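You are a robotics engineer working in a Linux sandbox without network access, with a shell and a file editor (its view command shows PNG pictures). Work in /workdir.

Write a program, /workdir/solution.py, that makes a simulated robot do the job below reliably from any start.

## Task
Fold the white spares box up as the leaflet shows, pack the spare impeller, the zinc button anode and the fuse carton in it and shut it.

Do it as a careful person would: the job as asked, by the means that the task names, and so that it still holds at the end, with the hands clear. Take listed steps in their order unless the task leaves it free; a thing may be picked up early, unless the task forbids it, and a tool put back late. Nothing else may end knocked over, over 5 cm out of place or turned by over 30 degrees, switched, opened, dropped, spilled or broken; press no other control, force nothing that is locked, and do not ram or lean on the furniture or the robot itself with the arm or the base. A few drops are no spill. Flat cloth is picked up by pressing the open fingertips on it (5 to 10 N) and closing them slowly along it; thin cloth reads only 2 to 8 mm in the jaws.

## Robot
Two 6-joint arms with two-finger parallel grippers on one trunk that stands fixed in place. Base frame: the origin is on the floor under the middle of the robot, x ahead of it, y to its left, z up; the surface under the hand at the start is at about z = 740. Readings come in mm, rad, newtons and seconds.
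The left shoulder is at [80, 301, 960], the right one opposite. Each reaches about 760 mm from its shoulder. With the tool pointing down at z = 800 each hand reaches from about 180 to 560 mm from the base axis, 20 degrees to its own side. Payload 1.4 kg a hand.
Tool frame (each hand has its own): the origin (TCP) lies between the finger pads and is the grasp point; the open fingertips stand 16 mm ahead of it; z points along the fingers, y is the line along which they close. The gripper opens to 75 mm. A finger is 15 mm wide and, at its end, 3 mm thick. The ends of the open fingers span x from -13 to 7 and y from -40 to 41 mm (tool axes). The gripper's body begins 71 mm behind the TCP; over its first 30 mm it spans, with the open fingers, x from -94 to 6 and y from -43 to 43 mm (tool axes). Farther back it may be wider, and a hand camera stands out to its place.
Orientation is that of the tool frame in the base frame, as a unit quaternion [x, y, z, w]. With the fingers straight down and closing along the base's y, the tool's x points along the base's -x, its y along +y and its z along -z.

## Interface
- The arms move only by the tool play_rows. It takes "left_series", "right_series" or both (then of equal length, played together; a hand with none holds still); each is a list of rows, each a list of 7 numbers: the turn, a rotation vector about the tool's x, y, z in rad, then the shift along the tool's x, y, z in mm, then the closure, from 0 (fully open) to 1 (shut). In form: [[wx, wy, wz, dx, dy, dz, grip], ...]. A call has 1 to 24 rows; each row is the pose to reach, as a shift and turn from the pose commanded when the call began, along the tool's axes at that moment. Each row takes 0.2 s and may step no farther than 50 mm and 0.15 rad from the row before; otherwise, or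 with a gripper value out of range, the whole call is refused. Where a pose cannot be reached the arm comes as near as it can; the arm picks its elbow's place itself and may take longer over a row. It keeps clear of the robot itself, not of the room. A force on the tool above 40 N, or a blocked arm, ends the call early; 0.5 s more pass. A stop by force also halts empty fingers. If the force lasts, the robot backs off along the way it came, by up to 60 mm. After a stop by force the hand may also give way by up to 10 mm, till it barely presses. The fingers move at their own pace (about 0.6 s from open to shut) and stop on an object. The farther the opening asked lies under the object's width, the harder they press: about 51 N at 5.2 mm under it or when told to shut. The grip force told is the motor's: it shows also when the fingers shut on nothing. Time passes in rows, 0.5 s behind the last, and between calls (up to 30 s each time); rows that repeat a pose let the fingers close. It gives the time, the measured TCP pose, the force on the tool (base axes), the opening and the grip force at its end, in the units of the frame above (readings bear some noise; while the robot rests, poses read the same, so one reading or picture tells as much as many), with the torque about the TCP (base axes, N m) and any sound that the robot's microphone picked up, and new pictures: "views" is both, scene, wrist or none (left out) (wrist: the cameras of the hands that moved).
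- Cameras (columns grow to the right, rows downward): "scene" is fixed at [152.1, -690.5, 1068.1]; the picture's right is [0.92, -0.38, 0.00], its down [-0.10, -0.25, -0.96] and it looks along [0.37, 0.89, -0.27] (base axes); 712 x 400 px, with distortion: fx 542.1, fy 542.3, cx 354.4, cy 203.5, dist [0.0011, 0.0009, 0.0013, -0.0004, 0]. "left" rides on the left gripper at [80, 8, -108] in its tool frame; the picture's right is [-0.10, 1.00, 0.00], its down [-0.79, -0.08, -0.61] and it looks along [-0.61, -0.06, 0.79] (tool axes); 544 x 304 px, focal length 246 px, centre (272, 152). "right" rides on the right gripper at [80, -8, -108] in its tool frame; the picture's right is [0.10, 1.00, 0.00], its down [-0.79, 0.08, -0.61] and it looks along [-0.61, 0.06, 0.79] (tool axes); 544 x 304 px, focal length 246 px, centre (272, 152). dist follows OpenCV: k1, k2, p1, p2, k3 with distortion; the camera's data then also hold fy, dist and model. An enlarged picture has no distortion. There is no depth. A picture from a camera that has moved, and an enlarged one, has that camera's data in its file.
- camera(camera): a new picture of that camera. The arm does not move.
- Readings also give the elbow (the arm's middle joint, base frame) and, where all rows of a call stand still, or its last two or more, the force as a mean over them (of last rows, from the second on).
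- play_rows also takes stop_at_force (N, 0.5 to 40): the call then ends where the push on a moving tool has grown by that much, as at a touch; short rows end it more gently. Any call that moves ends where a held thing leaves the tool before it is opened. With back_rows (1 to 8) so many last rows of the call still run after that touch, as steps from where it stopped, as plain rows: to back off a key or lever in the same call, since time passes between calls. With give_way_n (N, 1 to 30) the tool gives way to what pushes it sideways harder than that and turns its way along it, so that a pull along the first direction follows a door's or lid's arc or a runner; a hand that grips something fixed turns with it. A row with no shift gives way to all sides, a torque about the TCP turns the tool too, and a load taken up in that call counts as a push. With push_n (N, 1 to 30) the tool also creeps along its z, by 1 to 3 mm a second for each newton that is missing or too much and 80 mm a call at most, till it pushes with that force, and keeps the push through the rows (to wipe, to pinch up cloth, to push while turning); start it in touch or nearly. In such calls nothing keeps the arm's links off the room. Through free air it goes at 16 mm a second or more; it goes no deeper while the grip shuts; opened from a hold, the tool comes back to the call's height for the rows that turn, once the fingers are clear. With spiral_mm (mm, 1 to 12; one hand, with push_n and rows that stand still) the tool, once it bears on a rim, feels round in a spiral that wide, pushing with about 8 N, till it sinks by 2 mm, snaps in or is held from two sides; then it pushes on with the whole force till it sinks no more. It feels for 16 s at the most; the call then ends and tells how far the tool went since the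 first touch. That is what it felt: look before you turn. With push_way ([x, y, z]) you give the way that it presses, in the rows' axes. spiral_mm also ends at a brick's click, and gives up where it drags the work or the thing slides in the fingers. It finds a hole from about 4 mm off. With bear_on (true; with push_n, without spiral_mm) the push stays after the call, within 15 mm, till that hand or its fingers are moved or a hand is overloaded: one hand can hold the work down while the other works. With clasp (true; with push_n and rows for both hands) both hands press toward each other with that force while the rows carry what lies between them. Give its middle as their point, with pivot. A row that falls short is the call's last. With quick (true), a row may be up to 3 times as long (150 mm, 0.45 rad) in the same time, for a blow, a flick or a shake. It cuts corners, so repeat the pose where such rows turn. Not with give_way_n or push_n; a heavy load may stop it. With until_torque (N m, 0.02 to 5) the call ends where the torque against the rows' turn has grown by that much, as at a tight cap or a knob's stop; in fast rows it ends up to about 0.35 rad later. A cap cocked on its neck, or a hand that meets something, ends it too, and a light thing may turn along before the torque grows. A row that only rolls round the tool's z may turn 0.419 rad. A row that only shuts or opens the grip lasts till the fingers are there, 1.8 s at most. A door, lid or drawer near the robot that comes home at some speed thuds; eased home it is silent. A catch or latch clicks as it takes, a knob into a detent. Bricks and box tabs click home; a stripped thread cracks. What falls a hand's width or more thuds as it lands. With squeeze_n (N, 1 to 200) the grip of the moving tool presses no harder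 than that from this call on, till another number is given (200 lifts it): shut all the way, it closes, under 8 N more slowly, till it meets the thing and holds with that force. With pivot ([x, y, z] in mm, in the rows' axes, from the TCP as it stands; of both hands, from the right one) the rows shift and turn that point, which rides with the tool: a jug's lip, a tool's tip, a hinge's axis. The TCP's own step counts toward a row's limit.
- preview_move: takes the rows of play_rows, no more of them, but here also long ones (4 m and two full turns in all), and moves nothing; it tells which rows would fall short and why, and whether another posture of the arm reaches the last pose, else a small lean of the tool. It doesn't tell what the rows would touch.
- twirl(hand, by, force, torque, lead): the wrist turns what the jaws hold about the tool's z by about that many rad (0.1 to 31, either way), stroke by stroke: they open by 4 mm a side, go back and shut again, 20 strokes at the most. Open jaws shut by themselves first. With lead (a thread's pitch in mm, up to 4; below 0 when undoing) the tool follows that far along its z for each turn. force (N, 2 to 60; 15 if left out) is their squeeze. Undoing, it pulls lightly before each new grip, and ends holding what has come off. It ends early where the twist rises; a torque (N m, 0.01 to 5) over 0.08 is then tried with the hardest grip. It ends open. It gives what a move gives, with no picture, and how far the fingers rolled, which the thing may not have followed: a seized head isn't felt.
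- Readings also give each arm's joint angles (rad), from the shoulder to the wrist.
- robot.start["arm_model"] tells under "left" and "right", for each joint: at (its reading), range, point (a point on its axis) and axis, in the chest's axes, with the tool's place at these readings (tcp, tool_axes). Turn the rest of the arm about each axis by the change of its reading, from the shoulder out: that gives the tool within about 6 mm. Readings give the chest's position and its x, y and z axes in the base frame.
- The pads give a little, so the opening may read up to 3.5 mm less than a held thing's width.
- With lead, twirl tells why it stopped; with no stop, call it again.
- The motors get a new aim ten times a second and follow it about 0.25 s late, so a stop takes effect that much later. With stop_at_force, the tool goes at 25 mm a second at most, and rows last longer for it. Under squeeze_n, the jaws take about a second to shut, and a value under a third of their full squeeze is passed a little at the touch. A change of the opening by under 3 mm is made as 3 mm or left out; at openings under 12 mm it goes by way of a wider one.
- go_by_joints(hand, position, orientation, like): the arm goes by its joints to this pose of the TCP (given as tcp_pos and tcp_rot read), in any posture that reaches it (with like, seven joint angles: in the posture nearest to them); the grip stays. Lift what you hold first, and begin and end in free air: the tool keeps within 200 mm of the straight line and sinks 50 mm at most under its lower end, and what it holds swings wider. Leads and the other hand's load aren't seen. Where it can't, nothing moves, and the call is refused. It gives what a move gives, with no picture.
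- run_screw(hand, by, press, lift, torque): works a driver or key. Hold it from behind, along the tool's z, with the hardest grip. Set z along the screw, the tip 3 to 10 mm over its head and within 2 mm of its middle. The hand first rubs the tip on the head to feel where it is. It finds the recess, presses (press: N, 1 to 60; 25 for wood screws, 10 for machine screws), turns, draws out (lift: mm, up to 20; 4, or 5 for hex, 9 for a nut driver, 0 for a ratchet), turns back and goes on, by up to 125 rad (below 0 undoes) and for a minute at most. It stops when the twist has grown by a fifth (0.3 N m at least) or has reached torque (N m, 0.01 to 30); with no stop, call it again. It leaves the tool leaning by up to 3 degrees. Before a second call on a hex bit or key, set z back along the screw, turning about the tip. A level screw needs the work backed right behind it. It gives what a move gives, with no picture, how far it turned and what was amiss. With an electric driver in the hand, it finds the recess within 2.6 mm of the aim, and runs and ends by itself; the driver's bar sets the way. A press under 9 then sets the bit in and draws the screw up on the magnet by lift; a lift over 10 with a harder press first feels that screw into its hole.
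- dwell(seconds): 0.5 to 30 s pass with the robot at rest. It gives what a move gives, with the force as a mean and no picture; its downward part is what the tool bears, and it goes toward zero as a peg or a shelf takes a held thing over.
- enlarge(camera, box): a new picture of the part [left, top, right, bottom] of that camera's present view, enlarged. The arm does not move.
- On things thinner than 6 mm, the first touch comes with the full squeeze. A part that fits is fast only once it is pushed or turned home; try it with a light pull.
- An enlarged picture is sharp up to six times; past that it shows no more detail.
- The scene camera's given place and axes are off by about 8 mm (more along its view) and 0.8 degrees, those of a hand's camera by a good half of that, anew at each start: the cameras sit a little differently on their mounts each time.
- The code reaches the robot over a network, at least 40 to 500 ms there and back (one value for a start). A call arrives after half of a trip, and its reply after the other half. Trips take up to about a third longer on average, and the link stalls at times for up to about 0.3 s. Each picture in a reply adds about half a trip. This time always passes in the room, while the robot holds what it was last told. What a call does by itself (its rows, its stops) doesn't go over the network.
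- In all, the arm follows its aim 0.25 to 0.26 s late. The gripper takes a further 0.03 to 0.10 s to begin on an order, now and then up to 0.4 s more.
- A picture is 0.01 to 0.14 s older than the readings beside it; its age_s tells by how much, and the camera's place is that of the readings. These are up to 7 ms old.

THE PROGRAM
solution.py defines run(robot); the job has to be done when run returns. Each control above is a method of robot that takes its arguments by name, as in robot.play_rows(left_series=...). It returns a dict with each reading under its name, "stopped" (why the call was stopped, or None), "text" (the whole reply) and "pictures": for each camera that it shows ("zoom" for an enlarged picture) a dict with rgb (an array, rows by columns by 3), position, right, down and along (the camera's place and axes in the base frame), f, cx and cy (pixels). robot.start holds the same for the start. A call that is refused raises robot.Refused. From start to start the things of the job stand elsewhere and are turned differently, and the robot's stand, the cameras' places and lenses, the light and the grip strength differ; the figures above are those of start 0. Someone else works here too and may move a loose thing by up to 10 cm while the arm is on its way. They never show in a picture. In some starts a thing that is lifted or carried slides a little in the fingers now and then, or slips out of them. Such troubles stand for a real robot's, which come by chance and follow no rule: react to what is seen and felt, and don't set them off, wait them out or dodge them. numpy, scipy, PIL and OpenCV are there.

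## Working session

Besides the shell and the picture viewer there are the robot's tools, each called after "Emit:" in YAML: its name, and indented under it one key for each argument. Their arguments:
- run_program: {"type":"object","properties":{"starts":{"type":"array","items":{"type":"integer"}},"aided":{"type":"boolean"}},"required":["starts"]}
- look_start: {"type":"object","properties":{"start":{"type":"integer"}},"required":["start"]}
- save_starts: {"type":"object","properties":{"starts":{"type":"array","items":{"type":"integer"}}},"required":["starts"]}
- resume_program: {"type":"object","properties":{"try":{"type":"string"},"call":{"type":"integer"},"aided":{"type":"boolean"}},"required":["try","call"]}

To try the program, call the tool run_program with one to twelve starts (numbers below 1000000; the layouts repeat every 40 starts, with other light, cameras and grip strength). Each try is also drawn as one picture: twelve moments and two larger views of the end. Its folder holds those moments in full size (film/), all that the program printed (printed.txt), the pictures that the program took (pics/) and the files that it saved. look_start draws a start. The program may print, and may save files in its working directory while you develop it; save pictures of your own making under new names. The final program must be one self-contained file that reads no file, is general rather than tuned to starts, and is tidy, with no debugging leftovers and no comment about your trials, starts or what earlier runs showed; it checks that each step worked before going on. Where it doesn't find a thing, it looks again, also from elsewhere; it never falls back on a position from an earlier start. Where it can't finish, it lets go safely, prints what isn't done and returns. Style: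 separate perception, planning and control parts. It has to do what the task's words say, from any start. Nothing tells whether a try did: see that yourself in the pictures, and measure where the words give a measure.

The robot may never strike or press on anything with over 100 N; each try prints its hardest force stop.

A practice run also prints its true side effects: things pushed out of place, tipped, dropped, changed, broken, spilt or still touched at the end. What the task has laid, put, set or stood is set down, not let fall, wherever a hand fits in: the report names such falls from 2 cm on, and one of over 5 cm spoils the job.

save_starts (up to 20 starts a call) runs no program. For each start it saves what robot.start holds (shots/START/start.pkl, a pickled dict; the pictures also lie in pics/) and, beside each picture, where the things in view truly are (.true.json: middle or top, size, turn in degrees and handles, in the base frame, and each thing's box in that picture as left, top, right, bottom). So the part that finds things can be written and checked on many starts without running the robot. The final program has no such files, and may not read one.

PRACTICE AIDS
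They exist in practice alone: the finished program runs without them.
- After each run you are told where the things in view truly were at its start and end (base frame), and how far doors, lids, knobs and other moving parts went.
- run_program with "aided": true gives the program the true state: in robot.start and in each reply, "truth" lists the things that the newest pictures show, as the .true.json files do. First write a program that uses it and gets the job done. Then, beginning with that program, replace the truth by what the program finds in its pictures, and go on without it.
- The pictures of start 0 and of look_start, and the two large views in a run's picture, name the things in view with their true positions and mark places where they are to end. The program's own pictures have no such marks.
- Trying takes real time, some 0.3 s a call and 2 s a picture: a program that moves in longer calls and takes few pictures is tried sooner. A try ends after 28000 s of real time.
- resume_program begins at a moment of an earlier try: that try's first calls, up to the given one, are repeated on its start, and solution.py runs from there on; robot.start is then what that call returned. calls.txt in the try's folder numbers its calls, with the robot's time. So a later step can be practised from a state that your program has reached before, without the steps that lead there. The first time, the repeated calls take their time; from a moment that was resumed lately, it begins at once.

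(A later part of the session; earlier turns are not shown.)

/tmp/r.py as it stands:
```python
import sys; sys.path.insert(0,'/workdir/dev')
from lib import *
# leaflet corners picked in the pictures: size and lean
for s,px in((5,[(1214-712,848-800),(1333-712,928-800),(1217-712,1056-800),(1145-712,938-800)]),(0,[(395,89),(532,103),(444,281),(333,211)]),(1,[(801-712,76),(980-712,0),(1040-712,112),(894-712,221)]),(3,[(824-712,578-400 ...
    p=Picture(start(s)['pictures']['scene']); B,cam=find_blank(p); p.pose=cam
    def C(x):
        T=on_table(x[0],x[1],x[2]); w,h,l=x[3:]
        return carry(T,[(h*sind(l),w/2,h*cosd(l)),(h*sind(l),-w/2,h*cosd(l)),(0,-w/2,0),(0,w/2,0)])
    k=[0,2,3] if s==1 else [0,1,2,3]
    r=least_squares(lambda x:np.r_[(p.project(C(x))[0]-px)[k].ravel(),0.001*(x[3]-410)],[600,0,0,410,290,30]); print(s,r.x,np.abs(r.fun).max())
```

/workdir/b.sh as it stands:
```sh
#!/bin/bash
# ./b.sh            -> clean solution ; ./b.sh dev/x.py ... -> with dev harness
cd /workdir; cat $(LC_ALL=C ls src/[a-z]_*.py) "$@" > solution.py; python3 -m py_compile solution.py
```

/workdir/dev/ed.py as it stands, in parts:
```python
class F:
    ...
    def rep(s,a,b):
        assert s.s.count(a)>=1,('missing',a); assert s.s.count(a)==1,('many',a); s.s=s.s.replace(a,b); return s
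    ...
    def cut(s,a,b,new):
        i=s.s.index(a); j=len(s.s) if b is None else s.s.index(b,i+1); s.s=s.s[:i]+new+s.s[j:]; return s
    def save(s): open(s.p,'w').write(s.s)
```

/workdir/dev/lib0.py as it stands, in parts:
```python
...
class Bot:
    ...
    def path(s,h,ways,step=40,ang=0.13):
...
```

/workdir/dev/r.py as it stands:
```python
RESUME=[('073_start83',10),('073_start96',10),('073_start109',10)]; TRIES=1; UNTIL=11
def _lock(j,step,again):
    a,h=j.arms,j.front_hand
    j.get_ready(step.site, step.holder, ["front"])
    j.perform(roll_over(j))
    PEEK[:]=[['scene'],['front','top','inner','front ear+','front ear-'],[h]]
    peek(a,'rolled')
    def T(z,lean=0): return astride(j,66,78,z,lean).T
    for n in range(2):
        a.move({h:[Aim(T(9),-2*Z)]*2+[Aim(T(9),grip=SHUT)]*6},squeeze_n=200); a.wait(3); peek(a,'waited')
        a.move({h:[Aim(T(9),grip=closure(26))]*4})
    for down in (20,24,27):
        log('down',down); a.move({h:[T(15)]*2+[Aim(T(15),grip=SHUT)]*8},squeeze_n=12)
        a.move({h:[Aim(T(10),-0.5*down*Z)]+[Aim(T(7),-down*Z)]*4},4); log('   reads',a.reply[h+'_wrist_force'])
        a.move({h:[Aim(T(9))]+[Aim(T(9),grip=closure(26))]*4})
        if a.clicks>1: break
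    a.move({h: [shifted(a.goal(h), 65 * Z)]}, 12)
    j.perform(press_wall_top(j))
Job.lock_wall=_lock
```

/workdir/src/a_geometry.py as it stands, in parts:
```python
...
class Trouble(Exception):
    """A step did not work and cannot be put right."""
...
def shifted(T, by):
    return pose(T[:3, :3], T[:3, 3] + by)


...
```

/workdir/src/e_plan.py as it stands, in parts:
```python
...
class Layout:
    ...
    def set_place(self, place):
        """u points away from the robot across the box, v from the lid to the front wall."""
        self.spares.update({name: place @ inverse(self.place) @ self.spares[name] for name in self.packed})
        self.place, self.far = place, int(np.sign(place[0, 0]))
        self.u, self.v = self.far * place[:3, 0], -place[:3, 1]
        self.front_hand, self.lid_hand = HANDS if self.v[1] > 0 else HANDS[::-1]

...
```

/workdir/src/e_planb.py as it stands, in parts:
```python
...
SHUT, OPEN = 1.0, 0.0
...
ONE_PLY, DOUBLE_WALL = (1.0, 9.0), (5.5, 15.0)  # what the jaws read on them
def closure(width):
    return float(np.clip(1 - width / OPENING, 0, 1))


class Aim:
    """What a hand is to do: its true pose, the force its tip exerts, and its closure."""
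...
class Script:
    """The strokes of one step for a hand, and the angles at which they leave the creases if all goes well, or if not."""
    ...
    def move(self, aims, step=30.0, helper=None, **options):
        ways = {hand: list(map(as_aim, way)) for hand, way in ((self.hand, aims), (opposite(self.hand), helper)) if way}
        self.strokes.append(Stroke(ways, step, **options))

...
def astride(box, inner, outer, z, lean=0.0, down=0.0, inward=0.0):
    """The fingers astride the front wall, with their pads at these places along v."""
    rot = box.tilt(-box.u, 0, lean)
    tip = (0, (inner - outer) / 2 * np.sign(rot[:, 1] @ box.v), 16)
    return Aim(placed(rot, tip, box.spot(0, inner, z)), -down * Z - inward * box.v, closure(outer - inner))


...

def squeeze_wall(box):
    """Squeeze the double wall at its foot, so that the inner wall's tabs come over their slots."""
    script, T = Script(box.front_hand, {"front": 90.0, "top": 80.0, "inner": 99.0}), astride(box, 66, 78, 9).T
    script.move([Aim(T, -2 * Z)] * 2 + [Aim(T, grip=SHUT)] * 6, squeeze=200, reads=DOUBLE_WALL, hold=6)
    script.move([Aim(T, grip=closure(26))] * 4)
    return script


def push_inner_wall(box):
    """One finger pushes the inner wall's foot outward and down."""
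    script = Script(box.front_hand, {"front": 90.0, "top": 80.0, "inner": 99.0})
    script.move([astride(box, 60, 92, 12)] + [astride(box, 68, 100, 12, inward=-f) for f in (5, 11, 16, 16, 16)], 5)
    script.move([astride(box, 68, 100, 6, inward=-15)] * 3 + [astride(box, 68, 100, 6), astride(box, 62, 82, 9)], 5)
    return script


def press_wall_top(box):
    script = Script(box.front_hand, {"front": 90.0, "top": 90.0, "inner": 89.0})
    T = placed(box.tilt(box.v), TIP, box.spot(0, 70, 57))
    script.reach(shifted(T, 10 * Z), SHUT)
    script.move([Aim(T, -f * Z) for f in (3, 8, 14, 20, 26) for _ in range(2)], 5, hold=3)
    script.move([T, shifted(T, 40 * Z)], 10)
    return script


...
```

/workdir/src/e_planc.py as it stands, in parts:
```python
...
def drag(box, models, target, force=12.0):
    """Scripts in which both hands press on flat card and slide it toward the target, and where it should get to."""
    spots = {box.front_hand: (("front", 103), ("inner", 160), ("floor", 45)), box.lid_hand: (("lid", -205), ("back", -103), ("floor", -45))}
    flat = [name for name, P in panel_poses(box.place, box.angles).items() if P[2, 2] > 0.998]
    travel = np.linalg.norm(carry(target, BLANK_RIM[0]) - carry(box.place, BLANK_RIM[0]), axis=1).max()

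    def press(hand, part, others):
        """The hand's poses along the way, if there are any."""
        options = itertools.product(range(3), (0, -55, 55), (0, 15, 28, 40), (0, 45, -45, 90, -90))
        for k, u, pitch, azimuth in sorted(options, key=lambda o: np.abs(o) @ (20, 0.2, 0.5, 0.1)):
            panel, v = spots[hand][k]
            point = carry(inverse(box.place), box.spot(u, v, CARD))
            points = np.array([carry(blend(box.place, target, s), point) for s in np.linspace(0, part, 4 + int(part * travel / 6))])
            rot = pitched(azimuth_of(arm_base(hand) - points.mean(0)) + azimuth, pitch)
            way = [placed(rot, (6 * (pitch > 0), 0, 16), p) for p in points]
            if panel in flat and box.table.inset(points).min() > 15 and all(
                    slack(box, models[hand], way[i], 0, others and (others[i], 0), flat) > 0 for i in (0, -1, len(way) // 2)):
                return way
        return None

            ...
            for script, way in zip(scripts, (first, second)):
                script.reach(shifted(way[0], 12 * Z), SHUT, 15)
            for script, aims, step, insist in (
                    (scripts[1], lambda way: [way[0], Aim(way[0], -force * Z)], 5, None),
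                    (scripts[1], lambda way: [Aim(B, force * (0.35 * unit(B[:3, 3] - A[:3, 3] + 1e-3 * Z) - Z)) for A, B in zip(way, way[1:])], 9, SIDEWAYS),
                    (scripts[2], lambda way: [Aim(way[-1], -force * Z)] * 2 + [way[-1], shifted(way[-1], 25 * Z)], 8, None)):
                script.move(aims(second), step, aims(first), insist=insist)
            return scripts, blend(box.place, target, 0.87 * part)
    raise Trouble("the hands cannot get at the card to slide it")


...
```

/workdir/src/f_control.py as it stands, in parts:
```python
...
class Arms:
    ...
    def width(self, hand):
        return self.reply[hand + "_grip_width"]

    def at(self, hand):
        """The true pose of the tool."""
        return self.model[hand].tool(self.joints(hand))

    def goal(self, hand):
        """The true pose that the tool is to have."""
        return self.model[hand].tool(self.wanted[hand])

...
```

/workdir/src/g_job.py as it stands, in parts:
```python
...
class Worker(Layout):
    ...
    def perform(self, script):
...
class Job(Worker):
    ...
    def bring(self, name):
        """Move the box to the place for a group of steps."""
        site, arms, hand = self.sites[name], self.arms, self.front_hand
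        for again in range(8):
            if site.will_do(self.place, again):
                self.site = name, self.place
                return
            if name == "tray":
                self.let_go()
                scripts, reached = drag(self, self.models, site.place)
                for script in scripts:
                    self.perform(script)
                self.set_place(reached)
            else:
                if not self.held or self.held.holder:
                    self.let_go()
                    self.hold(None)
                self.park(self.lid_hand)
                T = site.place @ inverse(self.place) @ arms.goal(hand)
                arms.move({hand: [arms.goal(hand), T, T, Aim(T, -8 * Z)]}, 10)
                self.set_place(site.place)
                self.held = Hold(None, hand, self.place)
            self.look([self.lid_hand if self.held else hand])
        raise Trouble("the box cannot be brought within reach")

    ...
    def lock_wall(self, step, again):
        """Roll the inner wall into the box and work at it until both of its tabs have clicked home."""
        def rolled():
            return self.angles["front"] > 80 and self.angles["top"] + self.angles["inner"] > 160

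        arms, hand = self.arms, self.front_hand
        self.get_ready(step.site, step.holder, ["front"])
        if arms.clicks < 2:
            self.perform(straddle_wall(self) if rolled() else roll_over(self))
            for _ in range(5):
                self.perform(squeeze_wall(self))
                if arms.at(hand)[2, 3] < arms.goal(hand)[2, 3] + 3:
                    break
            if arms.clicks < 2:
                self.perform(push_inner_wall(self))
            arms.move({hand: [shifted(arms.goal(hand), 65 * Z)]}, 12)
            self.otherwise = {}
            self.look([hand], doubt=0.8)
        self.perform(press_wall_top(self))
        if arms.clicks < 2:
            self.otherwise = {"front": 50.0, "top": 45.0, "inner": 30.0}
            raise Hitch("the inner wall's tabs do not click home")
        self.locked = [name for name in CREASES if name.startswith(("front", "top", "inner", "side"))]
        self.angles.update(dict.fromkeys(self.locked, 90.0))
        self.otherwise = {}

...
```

```bash
cd /workdir && cat src/e_plan.py
```

```text
# =============================================================================
# Planning
# =============================================================================

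BEAM = (np.array([-100.0, -440.0, 795.0]), np.array([165.0, 440.0, 860.0]))
SHOULDER = 80.0  # the radius of a ball that holds an arm's first joints
PARK = {hand: np.array([SIDE[hand] * 0.9, 0.0, 1.6, 1.4, 0.0, 0.0]) for hand in HANDS}


def make_finger():
    points = []
    for z in (16, 12, 8, 3, -3, -10, -17, -24, -32, -40, -48, -58):
        far = np.interp(-z, [-16, 0, 21, 32, 41, 47], [-6, -19, -40, -56, -75, -95])
        thick = np.interp(-z, [-16, 10, 50], [3, 6, 22.5])
        points += [(x, y, z) for x in np.linspace(far, 6.5, int((6.5 - far) / 9) + 2) for y in (0, thick)]
    return np.array(points)


FINGER = make_finger()
PALM_PARTS = [box_surface((-95, -44, -100), (7, 44, -60), 14), box_surface((-76, -32, -190), (-12, 32, -100), 22),
              box_surface((66, -21, -129), (94, 21, -101), 14), box_surface((-12, -8, -135), (66, 8, -115), 16)]
PALM = np.vstack(PALM_PARTS)


def hand_points(width):
    """Points on the fingers and on the rest of the hand, in the tool's axes."""
    finger = FINGER + (0, width / 2, 0)
    return np.vstack([finger, finger * (1, -1, 1)]), PALM


# Balls that fill the arm: (link, distance along it, distance off it on the outside of the bend, radius).
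ARM_BALLS = np.array([(0, 87, 0, 50), (0, 140, 0, 45), (0, 200, 0, 45), (0, 263, 0, 60), (1, 60, 20, 40), (1, 105, 26, 36), (1, 150, 26, 36),
                      (1, 200, 16, 42), (1, 254, 0, 51), (2, 35, -6, 41), (2, 75, 7, 38), (2, 72, 40, 36), (2, 72, 66, 37)])


def arm_balls(hand, T):
    """Centres and radii of the balls that fill the arm behind the hand."""
    q = solve_arm(hand, T)[0]
    joints, link = arm_chain(hand, q)[0], ARM_BALLS[:, 0]
    along = np.diff(joints, axis=0) / np.array([[UPPER_ARM], [FOREARM], [WRIST]])
    off = np.cross(along, (-np.sin(q[0]), np.cos(q[0]), 0))
    return joints[link] + ARM_BALLS[:, 1:2] * along[link] + ARM_BALLS[:, 2:3] * off[link], ARM_BALLS[:, 3]


def robot_hulls(hands, camera):
    """Point sets whose hulls cover what a camera can see of the robot."""
    ball = box_surface((-1, -1, -1), (1, 1, 1), 1)
    ball /= np.linalg.norm(ball, axis=1)[:, None]
    hulls = [box_surface(*BEAM, 40)]
    for hand, (T, width) in hands.items():
        finger = FINGER + (0, width / 2, 0)
        parts = [part * (1, side, 1) for side in (1, -1) for part in (finger[finger[:, 2] >= -10], finger[finger[:, 2] <= -10])]
        parts.append(box_surface((-95, -width / 2 - 27, -80), (4, width / 2 + 27, -52), 14))
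        hulls += [carry(T, part) for part in parts + PALM_PARTS[:1 if hand == camera else 4]]
        if hand != camera:
            balls = [arm_base(hand) - 100 * Z + 60 * ball] + [centre + (radius + 8) * ball for centre, radius in zip(*arm_balls(hand, T))]
            hulls += [np.vstack(pair) for pair in zip(balls, balls[1:])]
    return hulls


def hands_apart(poses, widths):
    """The least distance between the two arms."""
    clouds = []
    for hand in HANDS:
        points = carry(poses[hand], np.vstack(hand_points(widths[hand]))[::3])
        centres, radii = arm_balls(hand, poses[hand])
        clouds.append((np.vstack([points, centres]), np.r_[np.zeros(len(points)), radii]))
    (a, ra), (b, rb) = clouds
    return float((cdist(a, b) - ra[:, None] - rb).min())


MARGIN = {"beam": 24.0, "table": 10.0, "leaflet": 18.0, "spares": 10.0, "arm": 40.0}


def spare_distance(name, place, points):
    points, hull = carry(inverse(place), points), SPARES[name].hull
    if name == "carton":
        return box_distance(points, hull.min(0), hull.max(0))
    return np.maximum(np.linalg.norm(points[:, :2], axis=1) - SPARES[name].radius, points[:, 2] - hull[:, 2].max())


def placed(rot, tool_point, at):
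    return pose(rot, at - rot @ np.asarray(tool_point, float))


def backed(T, by):
    return shifted(T, -by * T[:3, 2])


def ends(sign):
    return "+" if sign > 0 else "-"


class Layout:
    """Where the box and the things around it are, and the poses that follow from that."""

    def __init__(self, place):
        self.angles, self.leaflet, self.table = dict.fromkeys(CREASES, 0.0), None, None
        self.spares, self.load, self.locked = {}, dict.fromkeys(HANDS, np.zeros((0, 3))), ()
        self.otherwise = {}  # the other angles that the creases worked since the last look may have
        self.packed = set()
        self.set_place(place)

    def set_place(self, place):
        """u points away from the robot across the box, v from the lid to the front wall."""
        self.spares.update({name: place @ inverse(self.place) @ self.spares[name] for name in self.packed})
        self.place, self.far = place, int(np.sign(place[0, 0]))
        self.u, self.v = self.far * place[:3, 0], -place[:3, 1]
        self.front_hand, self.lid_hand = HANDS if self.v[1] > 0 else HANDS[::-1]

    def spot(self, u, v, z):
        return self.place[:3, 3] + u * self.u + v * self.v + z * Z

    def tilt(self, camera, lean_u=0.0, lean_v=0.0):
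        """A tool pointing down with its camera to that side, its top then leant along u and v."""
        return turn(np.cross(Z, self.v), lean_v) @ turn(np.cross(Z, self.u), lean_u) @ axes(-Z, camera)

    def panel(self, name, **changes):
        return panel_poses(self.place, {**self.angles, **changes})[name]

    def loose(self):
        """The creases that have been bent and are not locked."""
        return [name for name in CREASES if abs(self.angles[name]) > 3 and name not in self.locked]

    def panels(self):
        """Each panel's pose, and how far from there it may truly be."""
        hulls, sway = box_hulls(self.place, self.angles), np.zeros(len(PANELS))
        for name, doubt in {**dict.fromkeys(self.loose(), 2), **dict.fromkeys(self.otherwise, 7)}.items():
            bent = box_hulls(self.place, {**self.angles, name: self.angles[name] + doubt})
            sway = np.hypot(sway, [np.linalg.norm(a - b, axis=1).max() for a, b in zip(hulls, bent)])
        return {name: (P, far) for (name, P), far in zip(panel_poses(self.place, self.angles).items(), sway)}

    def clearances(self, hand, T, width, panels, other=None):
        """How far an arm keeps from each obstacle, beyond the margin that it needs."""
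        points = carry(T, np.vstack([*hand_points(width), self.load[hand]]))
        centres, radii = arm_balls(hand, T)
        shoulder = np.r_[np.linalg.norm(points - arm_base(hand), axis=1) - SHOULDER, np.full(len(radii), np.inf)]
        points, radii = np.vstack([points, centres]), np.r_[np.zeros(len(points)), radii]
        found = {"beam": np.minimum(box_distance(points, *BEAM), shoulder), "table": points[:, 2] - TABLE}
        if self.leaflet is not None:
            found["leaflet"] = leaflet_distance(self.leaflet, points)
        if self.spares:
            found["spares"] = np.min([spare_distance(name, place, points) for name, place in self.spares.items()], 0)
        found.update({name: panel_distance(name, P, points) - sway for name, (P, sway) in panels.items()})
        out = {name: float((d - radii).min()) - MARGIN.get(name, 10.0) for name, d in found.items()}
        if other is not None:
            out["arm"] = hands_apart({hand: T, opposite(hand): other[0]}, {hand: width, opposite(hand): other[1]}) - MARGIN["arm"]
        return out

    def route(self, model, start, goal, width, other):
        """Joint angles to pass through from start to goal, as clear of everything as the two ends allow."""
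        panels = self.panels()
        tools = [model.tool(q) for q in (start, goal)]
        at_ends = [self.clearances(model.hand, T, width, panels, other) for T in tools]
        known = {}

        def leg(a, b):
            key = a.tobytes() + b.tobytes()
            if key not in known:
                worst = 0.0
                for q in np.linspace(a, b, 3 + int(np.abs(b - a).max() / 0.07))[1:]:
                    T = model.tool(q)
                    away = [0.15 * gap(T, end)[0] for end in tools]
                    for name, c in self.clearances(model.hand, T, width, panels, other).items():
                        worst = min(worst, c - min(0.0, *(e[name] + d - 2 for e, d in zip(at_ends, away))))
                known[key] = worst
            return known[key]

        def stops(T):
            poses = [backed(T, 50), shifted(T, 60 * Z), shifted(backed(T, 40), 60 * Z), shifted(T, 120 * Z)]
            return [[]] + [[q] for q, room in map(model.joints_for, poses) if room > 0]

        def cost(way):
            return sum(np.abs(b - a).max() + 0.2 for a, b in zip(way, way[1:]))

        chance = np.random.default_rng(0)
        middles = [np.clip((start + goal) / 2 + chance.normal([0, -0.25, -0.1, 0, 0, 0], 0.3), JOINT_LOW + 0.05, JOINT_HIGH - 0.05)
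                   for _ in range(12)]
        ways = [[start, *a, *m, *b, goal] for a in stops(tools[0]) for b in stops(tools[1])
                for m in [[]] + [[q] for q in middles + [PARK[model.hand]]]]
        best, best_score = None, -np.inf
        for way in sorted(ways, key=cost):
            score = 0.0
            for a, b in zip(way, way[1:]):
                score = min(score, leg(a, b)) if score > best_score else score
            if score > best_score:
                best, best_score = way, score
            if best_score >= 0:
                break
        self.tight = best_score
        return best[1:]

    def blank_views(self, model, seed):
        """Joint angles, varied in every joint, from which the hand's camera looks at the flat blank."""
        chance, other = np.random.default_rng(seed), opposite(model.hand)
        parked = forward(other, PARK[other]), OPENING
        for _ in range(6000):
            at = carry(self.place, chance.uniform((-90, -170, 70), (70, 270, 160)))
            azimuth = azimuth_of(at - arm_base(model.hand))
            pitch, lean, roll = chance.uniform((-50, -35, -100), (20, 35, 100))
            T = pose(turn(Z, azimuth) @ turn(Y, pitch) @ turn(X, lean) @ turn(Z, roll) @ DOWN, at)
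            camera = T @ model.mount
            if camera[2, 2] > -0.6 or camera[2, 3] < TABLE + 150:
                continue
            x, y, _ = carry(inverse(self.place), camera[:3, 3] + camera[:3, 2] * (TABLE - camera[2, 3]) / camera[2, 2])
            q, room = model.joints_for(T)
            if abs(x) < 90 and -110 < y < 240 and room > 0.12:
                if min(self.clearances(model.hand, T, OPENING, {}, parked).values()) > 35:
                    yield q

    def viewpoint(self, model, target, panels, other, distance, pitch, azimuth, lean, aside=0.0):
        """Joint angles at which the hand's camera has the target in view, if the arm has room there."""
        rot = turn(Z, azimuth_of(arm_base(model.hand) - target) + azimuth) @ turn(Y, pitch) @ turn(X, lean) @ axes(-Z, X)
        T = placed(rot, carry(model.mount, distance * unit((aside, -0.15, 1))), target)
        q, room = model.joints_for(T)
        if room > 0.05:
            room = self.clearances(model.hand, T, OPENING, panels, other)
            if min(room.values()) > 8 and room["arm"] > 18:
                return q
        return None

    def plain_view(self, model, target, distance, other):
        """The steepest and plainest viewpoint, or None."""
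        options = itertools.product((-40, -25, -10, 5, 20), (0, 30, -30, 60, -60, 90, -90), (0, 18, -18))
        panels = self.panels()
        views = (self.viewpoint(model, target, panels, other, distance, *option)
                 for option in sorted(options, key=lambda o: abs(o[0] + 28) + 0.4 * abs(o[1]) + abs(o[2])))
        return next((q for q in views if q is not None), None)

    def blind(self, picture):
        """The pixels where the table cannot show, the box and the spares aside."""
        return picture.hidden | picture.covered([leaflet_hull(self.leaflet)], 3) | (1 - picture.covered([self.table.hull], 0))

    def behind_spares(self, picture):
        return picture.covered([carry(at, SPARES[name].hull) for name, at in self.spares.items()], 8)

    def box_view(self, model, hands, subject, pictures):
        """Joint angles from which the hand's camera would add most to what these pictures tell of the box."""
        hand, hulls = model.hand, dict(zip(PANELS, box_hulls(self.place, self.angles)))
        doubt = Doubt(BoxShape(self.place, self.angles), subject, self.loose(), pictures)
        middle, chance, views = hulls["floor"].mean(0) + 15 * Z, np.random.default_rng(len(pictures)), []
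        aim, panels = np.vstack([hulls[name] for name in subject or PANELS]).mean(0) - middle, self.panels()
        for k in range(3000):
            q = self.viewpoint(model, middle + chance.uniform(0, 0.7) * aim, panels, hands[opposite(hand)],
                               *chance.uniform((200, -45, -110, -30, -0.4), (290 + k / 30, 20, 110, 30, 0.4)))
            if q is not None and all(p.camera != hand or np.abs(p.joints - q).max() > 0.4 for p in pictures):
                views.append(q)
            if len(views) == 45:
                break

        def rating(q):
            picture = copy.copy(model.lens)
            picture.pose = model.tool(q) @ model.camera_mount()
            picture.hidden = picture.covered(robot_hulls({**hands, hand: (model.tool(q), OPENING)}, hand), 4)
            picture.blind = self.blind(picture) | self.behind_spares(picture)
            return np.square(doubt.left(picture)).sum()

        return min(views, key=rating, default=None)
```

```bash
cd /workdir
cat > /tmp/e1.py <<'EOF'
import sys; sys.path.insert(0,'dev')
from ed import F
F('src/e_planb.py').cut('def squeeze_wall(box):','def press_wall_top(box):','''def squeeze_wall(box):
    """Squeeze the double wall at its foot, so that the inner wall's tabs come over their slots."""
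    script, T = Script(box.front_hand, {"front": 90.0, "top": 76.0, "inner": 104.0}), astride(box, 66, 78, 9).T
    script.move([Aim(T, grip=closure(26))] * 3 + [Aim(T, -2 * Z)] * 2 + [Aim(T, grip=SHUT)] * 6, squeeze=200, hold=4)
    return script


def rub_wall_down(box, force):
    """Lightly shut fingers slide down the double wall and draw the tabs into their slots."""
    script, (high, middle, low) = Script(box.front_hand), (astride(box, 66, 78, z).T for z in (18, 11, 7))
    script.move([Aim(middle, grip=closure(26))] * 4 + [high] * 2 + [Aim(high, grip=SHUT)] * 8, squeeze=12, reads=DOUBLE_WALL)
    script.move([Aim(middle, -force / 2 * Z)] + [Aim(low, -force * Z)] * 4 + [middle], 4)
    return script


def leave_wall(box):
    script, T = Script(box.front_hand), astride(box, 66, 78, 11).T
    script.move([Aim(T, grip=closure(26))] * 4 + [shifted(T, 65 * Z)], 12)
    return script


''').save()
F('src/g_job.py').cut('''            for _ in range(5):
                self.perform(squeeze_wall(self))''','''        self.perform(press_wall_top(self))''','''            for _ in range(5):
                self.perform(squeeze_wall(self))
                lag = (arms.at(hand) - arms.goal(hand))[:3, 3]
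                if lag[2] < 3 and arms.width(hand) < DOUBLE_WALL[1]:
                    break
            for force in (20, 22, 25, 27):
                if arms.clicks < 2:
                    self.perform(rub_wall_down(self, force))
            self.perform(leave_wall(self))
            self.set_place(shifted(self.place, (lag @ self.v) * self.v))
            self.otherwise = {}
''').rep('''                scripts, reached = drag(self, self.models, site.place)
                for script in scripts:''','''                scripts, reached = drag(self, self.models, site.place)
                if not scripts:
                    continue
                for script in scripts:''').save()
F('src/e_planc.py').rep('''    raise Trouble("the hands cannot get at the card to slide it")''','''    return (), box.place''').rep(
'''    """Scripts in which both hands press on flat card and slide it toward the target, and where it should get to."""
    spots = {box.front_hand: (("front", 103), ("inner", 160), ("floor", 45)), box.lid_hand: (("lid", -205), ("back", -103), ("floor", -45))}''',
'''    """Scripts in which both hands press on flat card and slide it toward the target (if they can), and where it should get to."""
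    spots = {box.front_hand: (("front", 103), ("inner", 160), ("floor", 45), ("floor", -10)),
             box.lid_hand: (("lid", -205), ("back", -103), ("floor", -45), ("lid", -250))}''').rep('itertools.product(range(3), (0, -55, 55)','itertools.product(range(4), (0, -55, 55)').save()
EOF
python3 /tmp/e1.py && sed -n '/def lock_wall/,/# ----- Packing/p' src/g_job.py; cat dev/ed.py; grep -n "GOOD_FIT" src/*.py | head -3
```

```text
    def lock_wall(self, step, again):
        """Roll the inner wall into the box and work at it until both of its tabs have clicked home."""
        def rolled():
            return self.angles["front"] > 80 and self.angles["top"] + self.angles["inner"] > 160

        arms, hand = self.arms, self.front_hand
        self.get_ready(step.site, step.holder, ["front"])
        if arms.clicks < 2:
            self.perform(straddle_wall(self) if rolled() else roll_over(self))
            for _ in range(5):
                self.perform(squeeze_wall(self))
                lag = (arms.at(hand) - arms.goal(hand))[:3, 3]
                if lag[2] < 3 and arms.width(hand) < DOUBLE_WALL[1]:
                    break
            for force in (20, 22, 25, 27):
                if arms.clicks < 2:
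                    self.perform(rub_wall_down(self, force))
            self.perform(leave_wall(self))
            self.set_place(shifted(self.place, (lag @ self.v) * self.v))
            self.otherwise = {}
        self.perform(press_wall_top(self))
        if arms.clicks < 2:
            self.otherwise = {"front": 50.0, "top": 45.0, "inner": 30.0}
            raise Hitch("the inner wall's tabs do not click home")
        self.locked = [name for name in CREASES if name.startswith(("front", "top", "inner", "side"))]
        self.angles.update(dict.fromkeys(self.locked, 90.0))
        self.otherwise = {}

    # ----- Packing
class F:
    def __init__(s,p): s.p='/workdir/'+p; s.s=open(s.p).read()
    def rep(s,a,b):
        assert s.s.count(a)>=1,('missing',a); assert s.s.count(a)==1,('many',a); s.s=s.s.replace(a,b); return s
    def all(s,a,b):
        assert s.s.count(a)>=1,('missing',a); s.s=s.s.replace(a,b); return s
    def cut(s,a,b,new):
        i=s.s.index(a); j=len(s.s) if b is None else s.s.index(b,i+1); s.s=s.s[:i]+new+s.s[j:]; return s
    def save(s): open(s.p,'w').write(s.s)
src/d_seec.py:3:GOOD_FIT = 1.5  # pixels
src/d_seec.py:184:        if min(fit.misfit() for fit in fits) < GOOD_FIT * (0.7 if as_expected else 1):
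src/g_job.py:125:            if fit.misfit() < 2 * GOOD_FIT:
```

```bash
cd /workdir && echo "TRIES=4" > dev/r.py && ./b.sh dev/h.py dev/r.py && python3 -c "import ast;ast.parse(open('solution.py').read())" && timeout 300 python3 dev/mock2.py 3 2>&1 | tail -5 | cut -c1-200; ./b.sh dev/h.py dev/r.py
```

```text
3 ok 22s c230 t400,-20=24 {'3:arm': -15, '4:arm': -30, '5:arm': -36, '6:arm': -11, '7:arm': -25, '8:arm': -11, '9:arm': -20, '11:arm': -36, '12:arm': -17}
```

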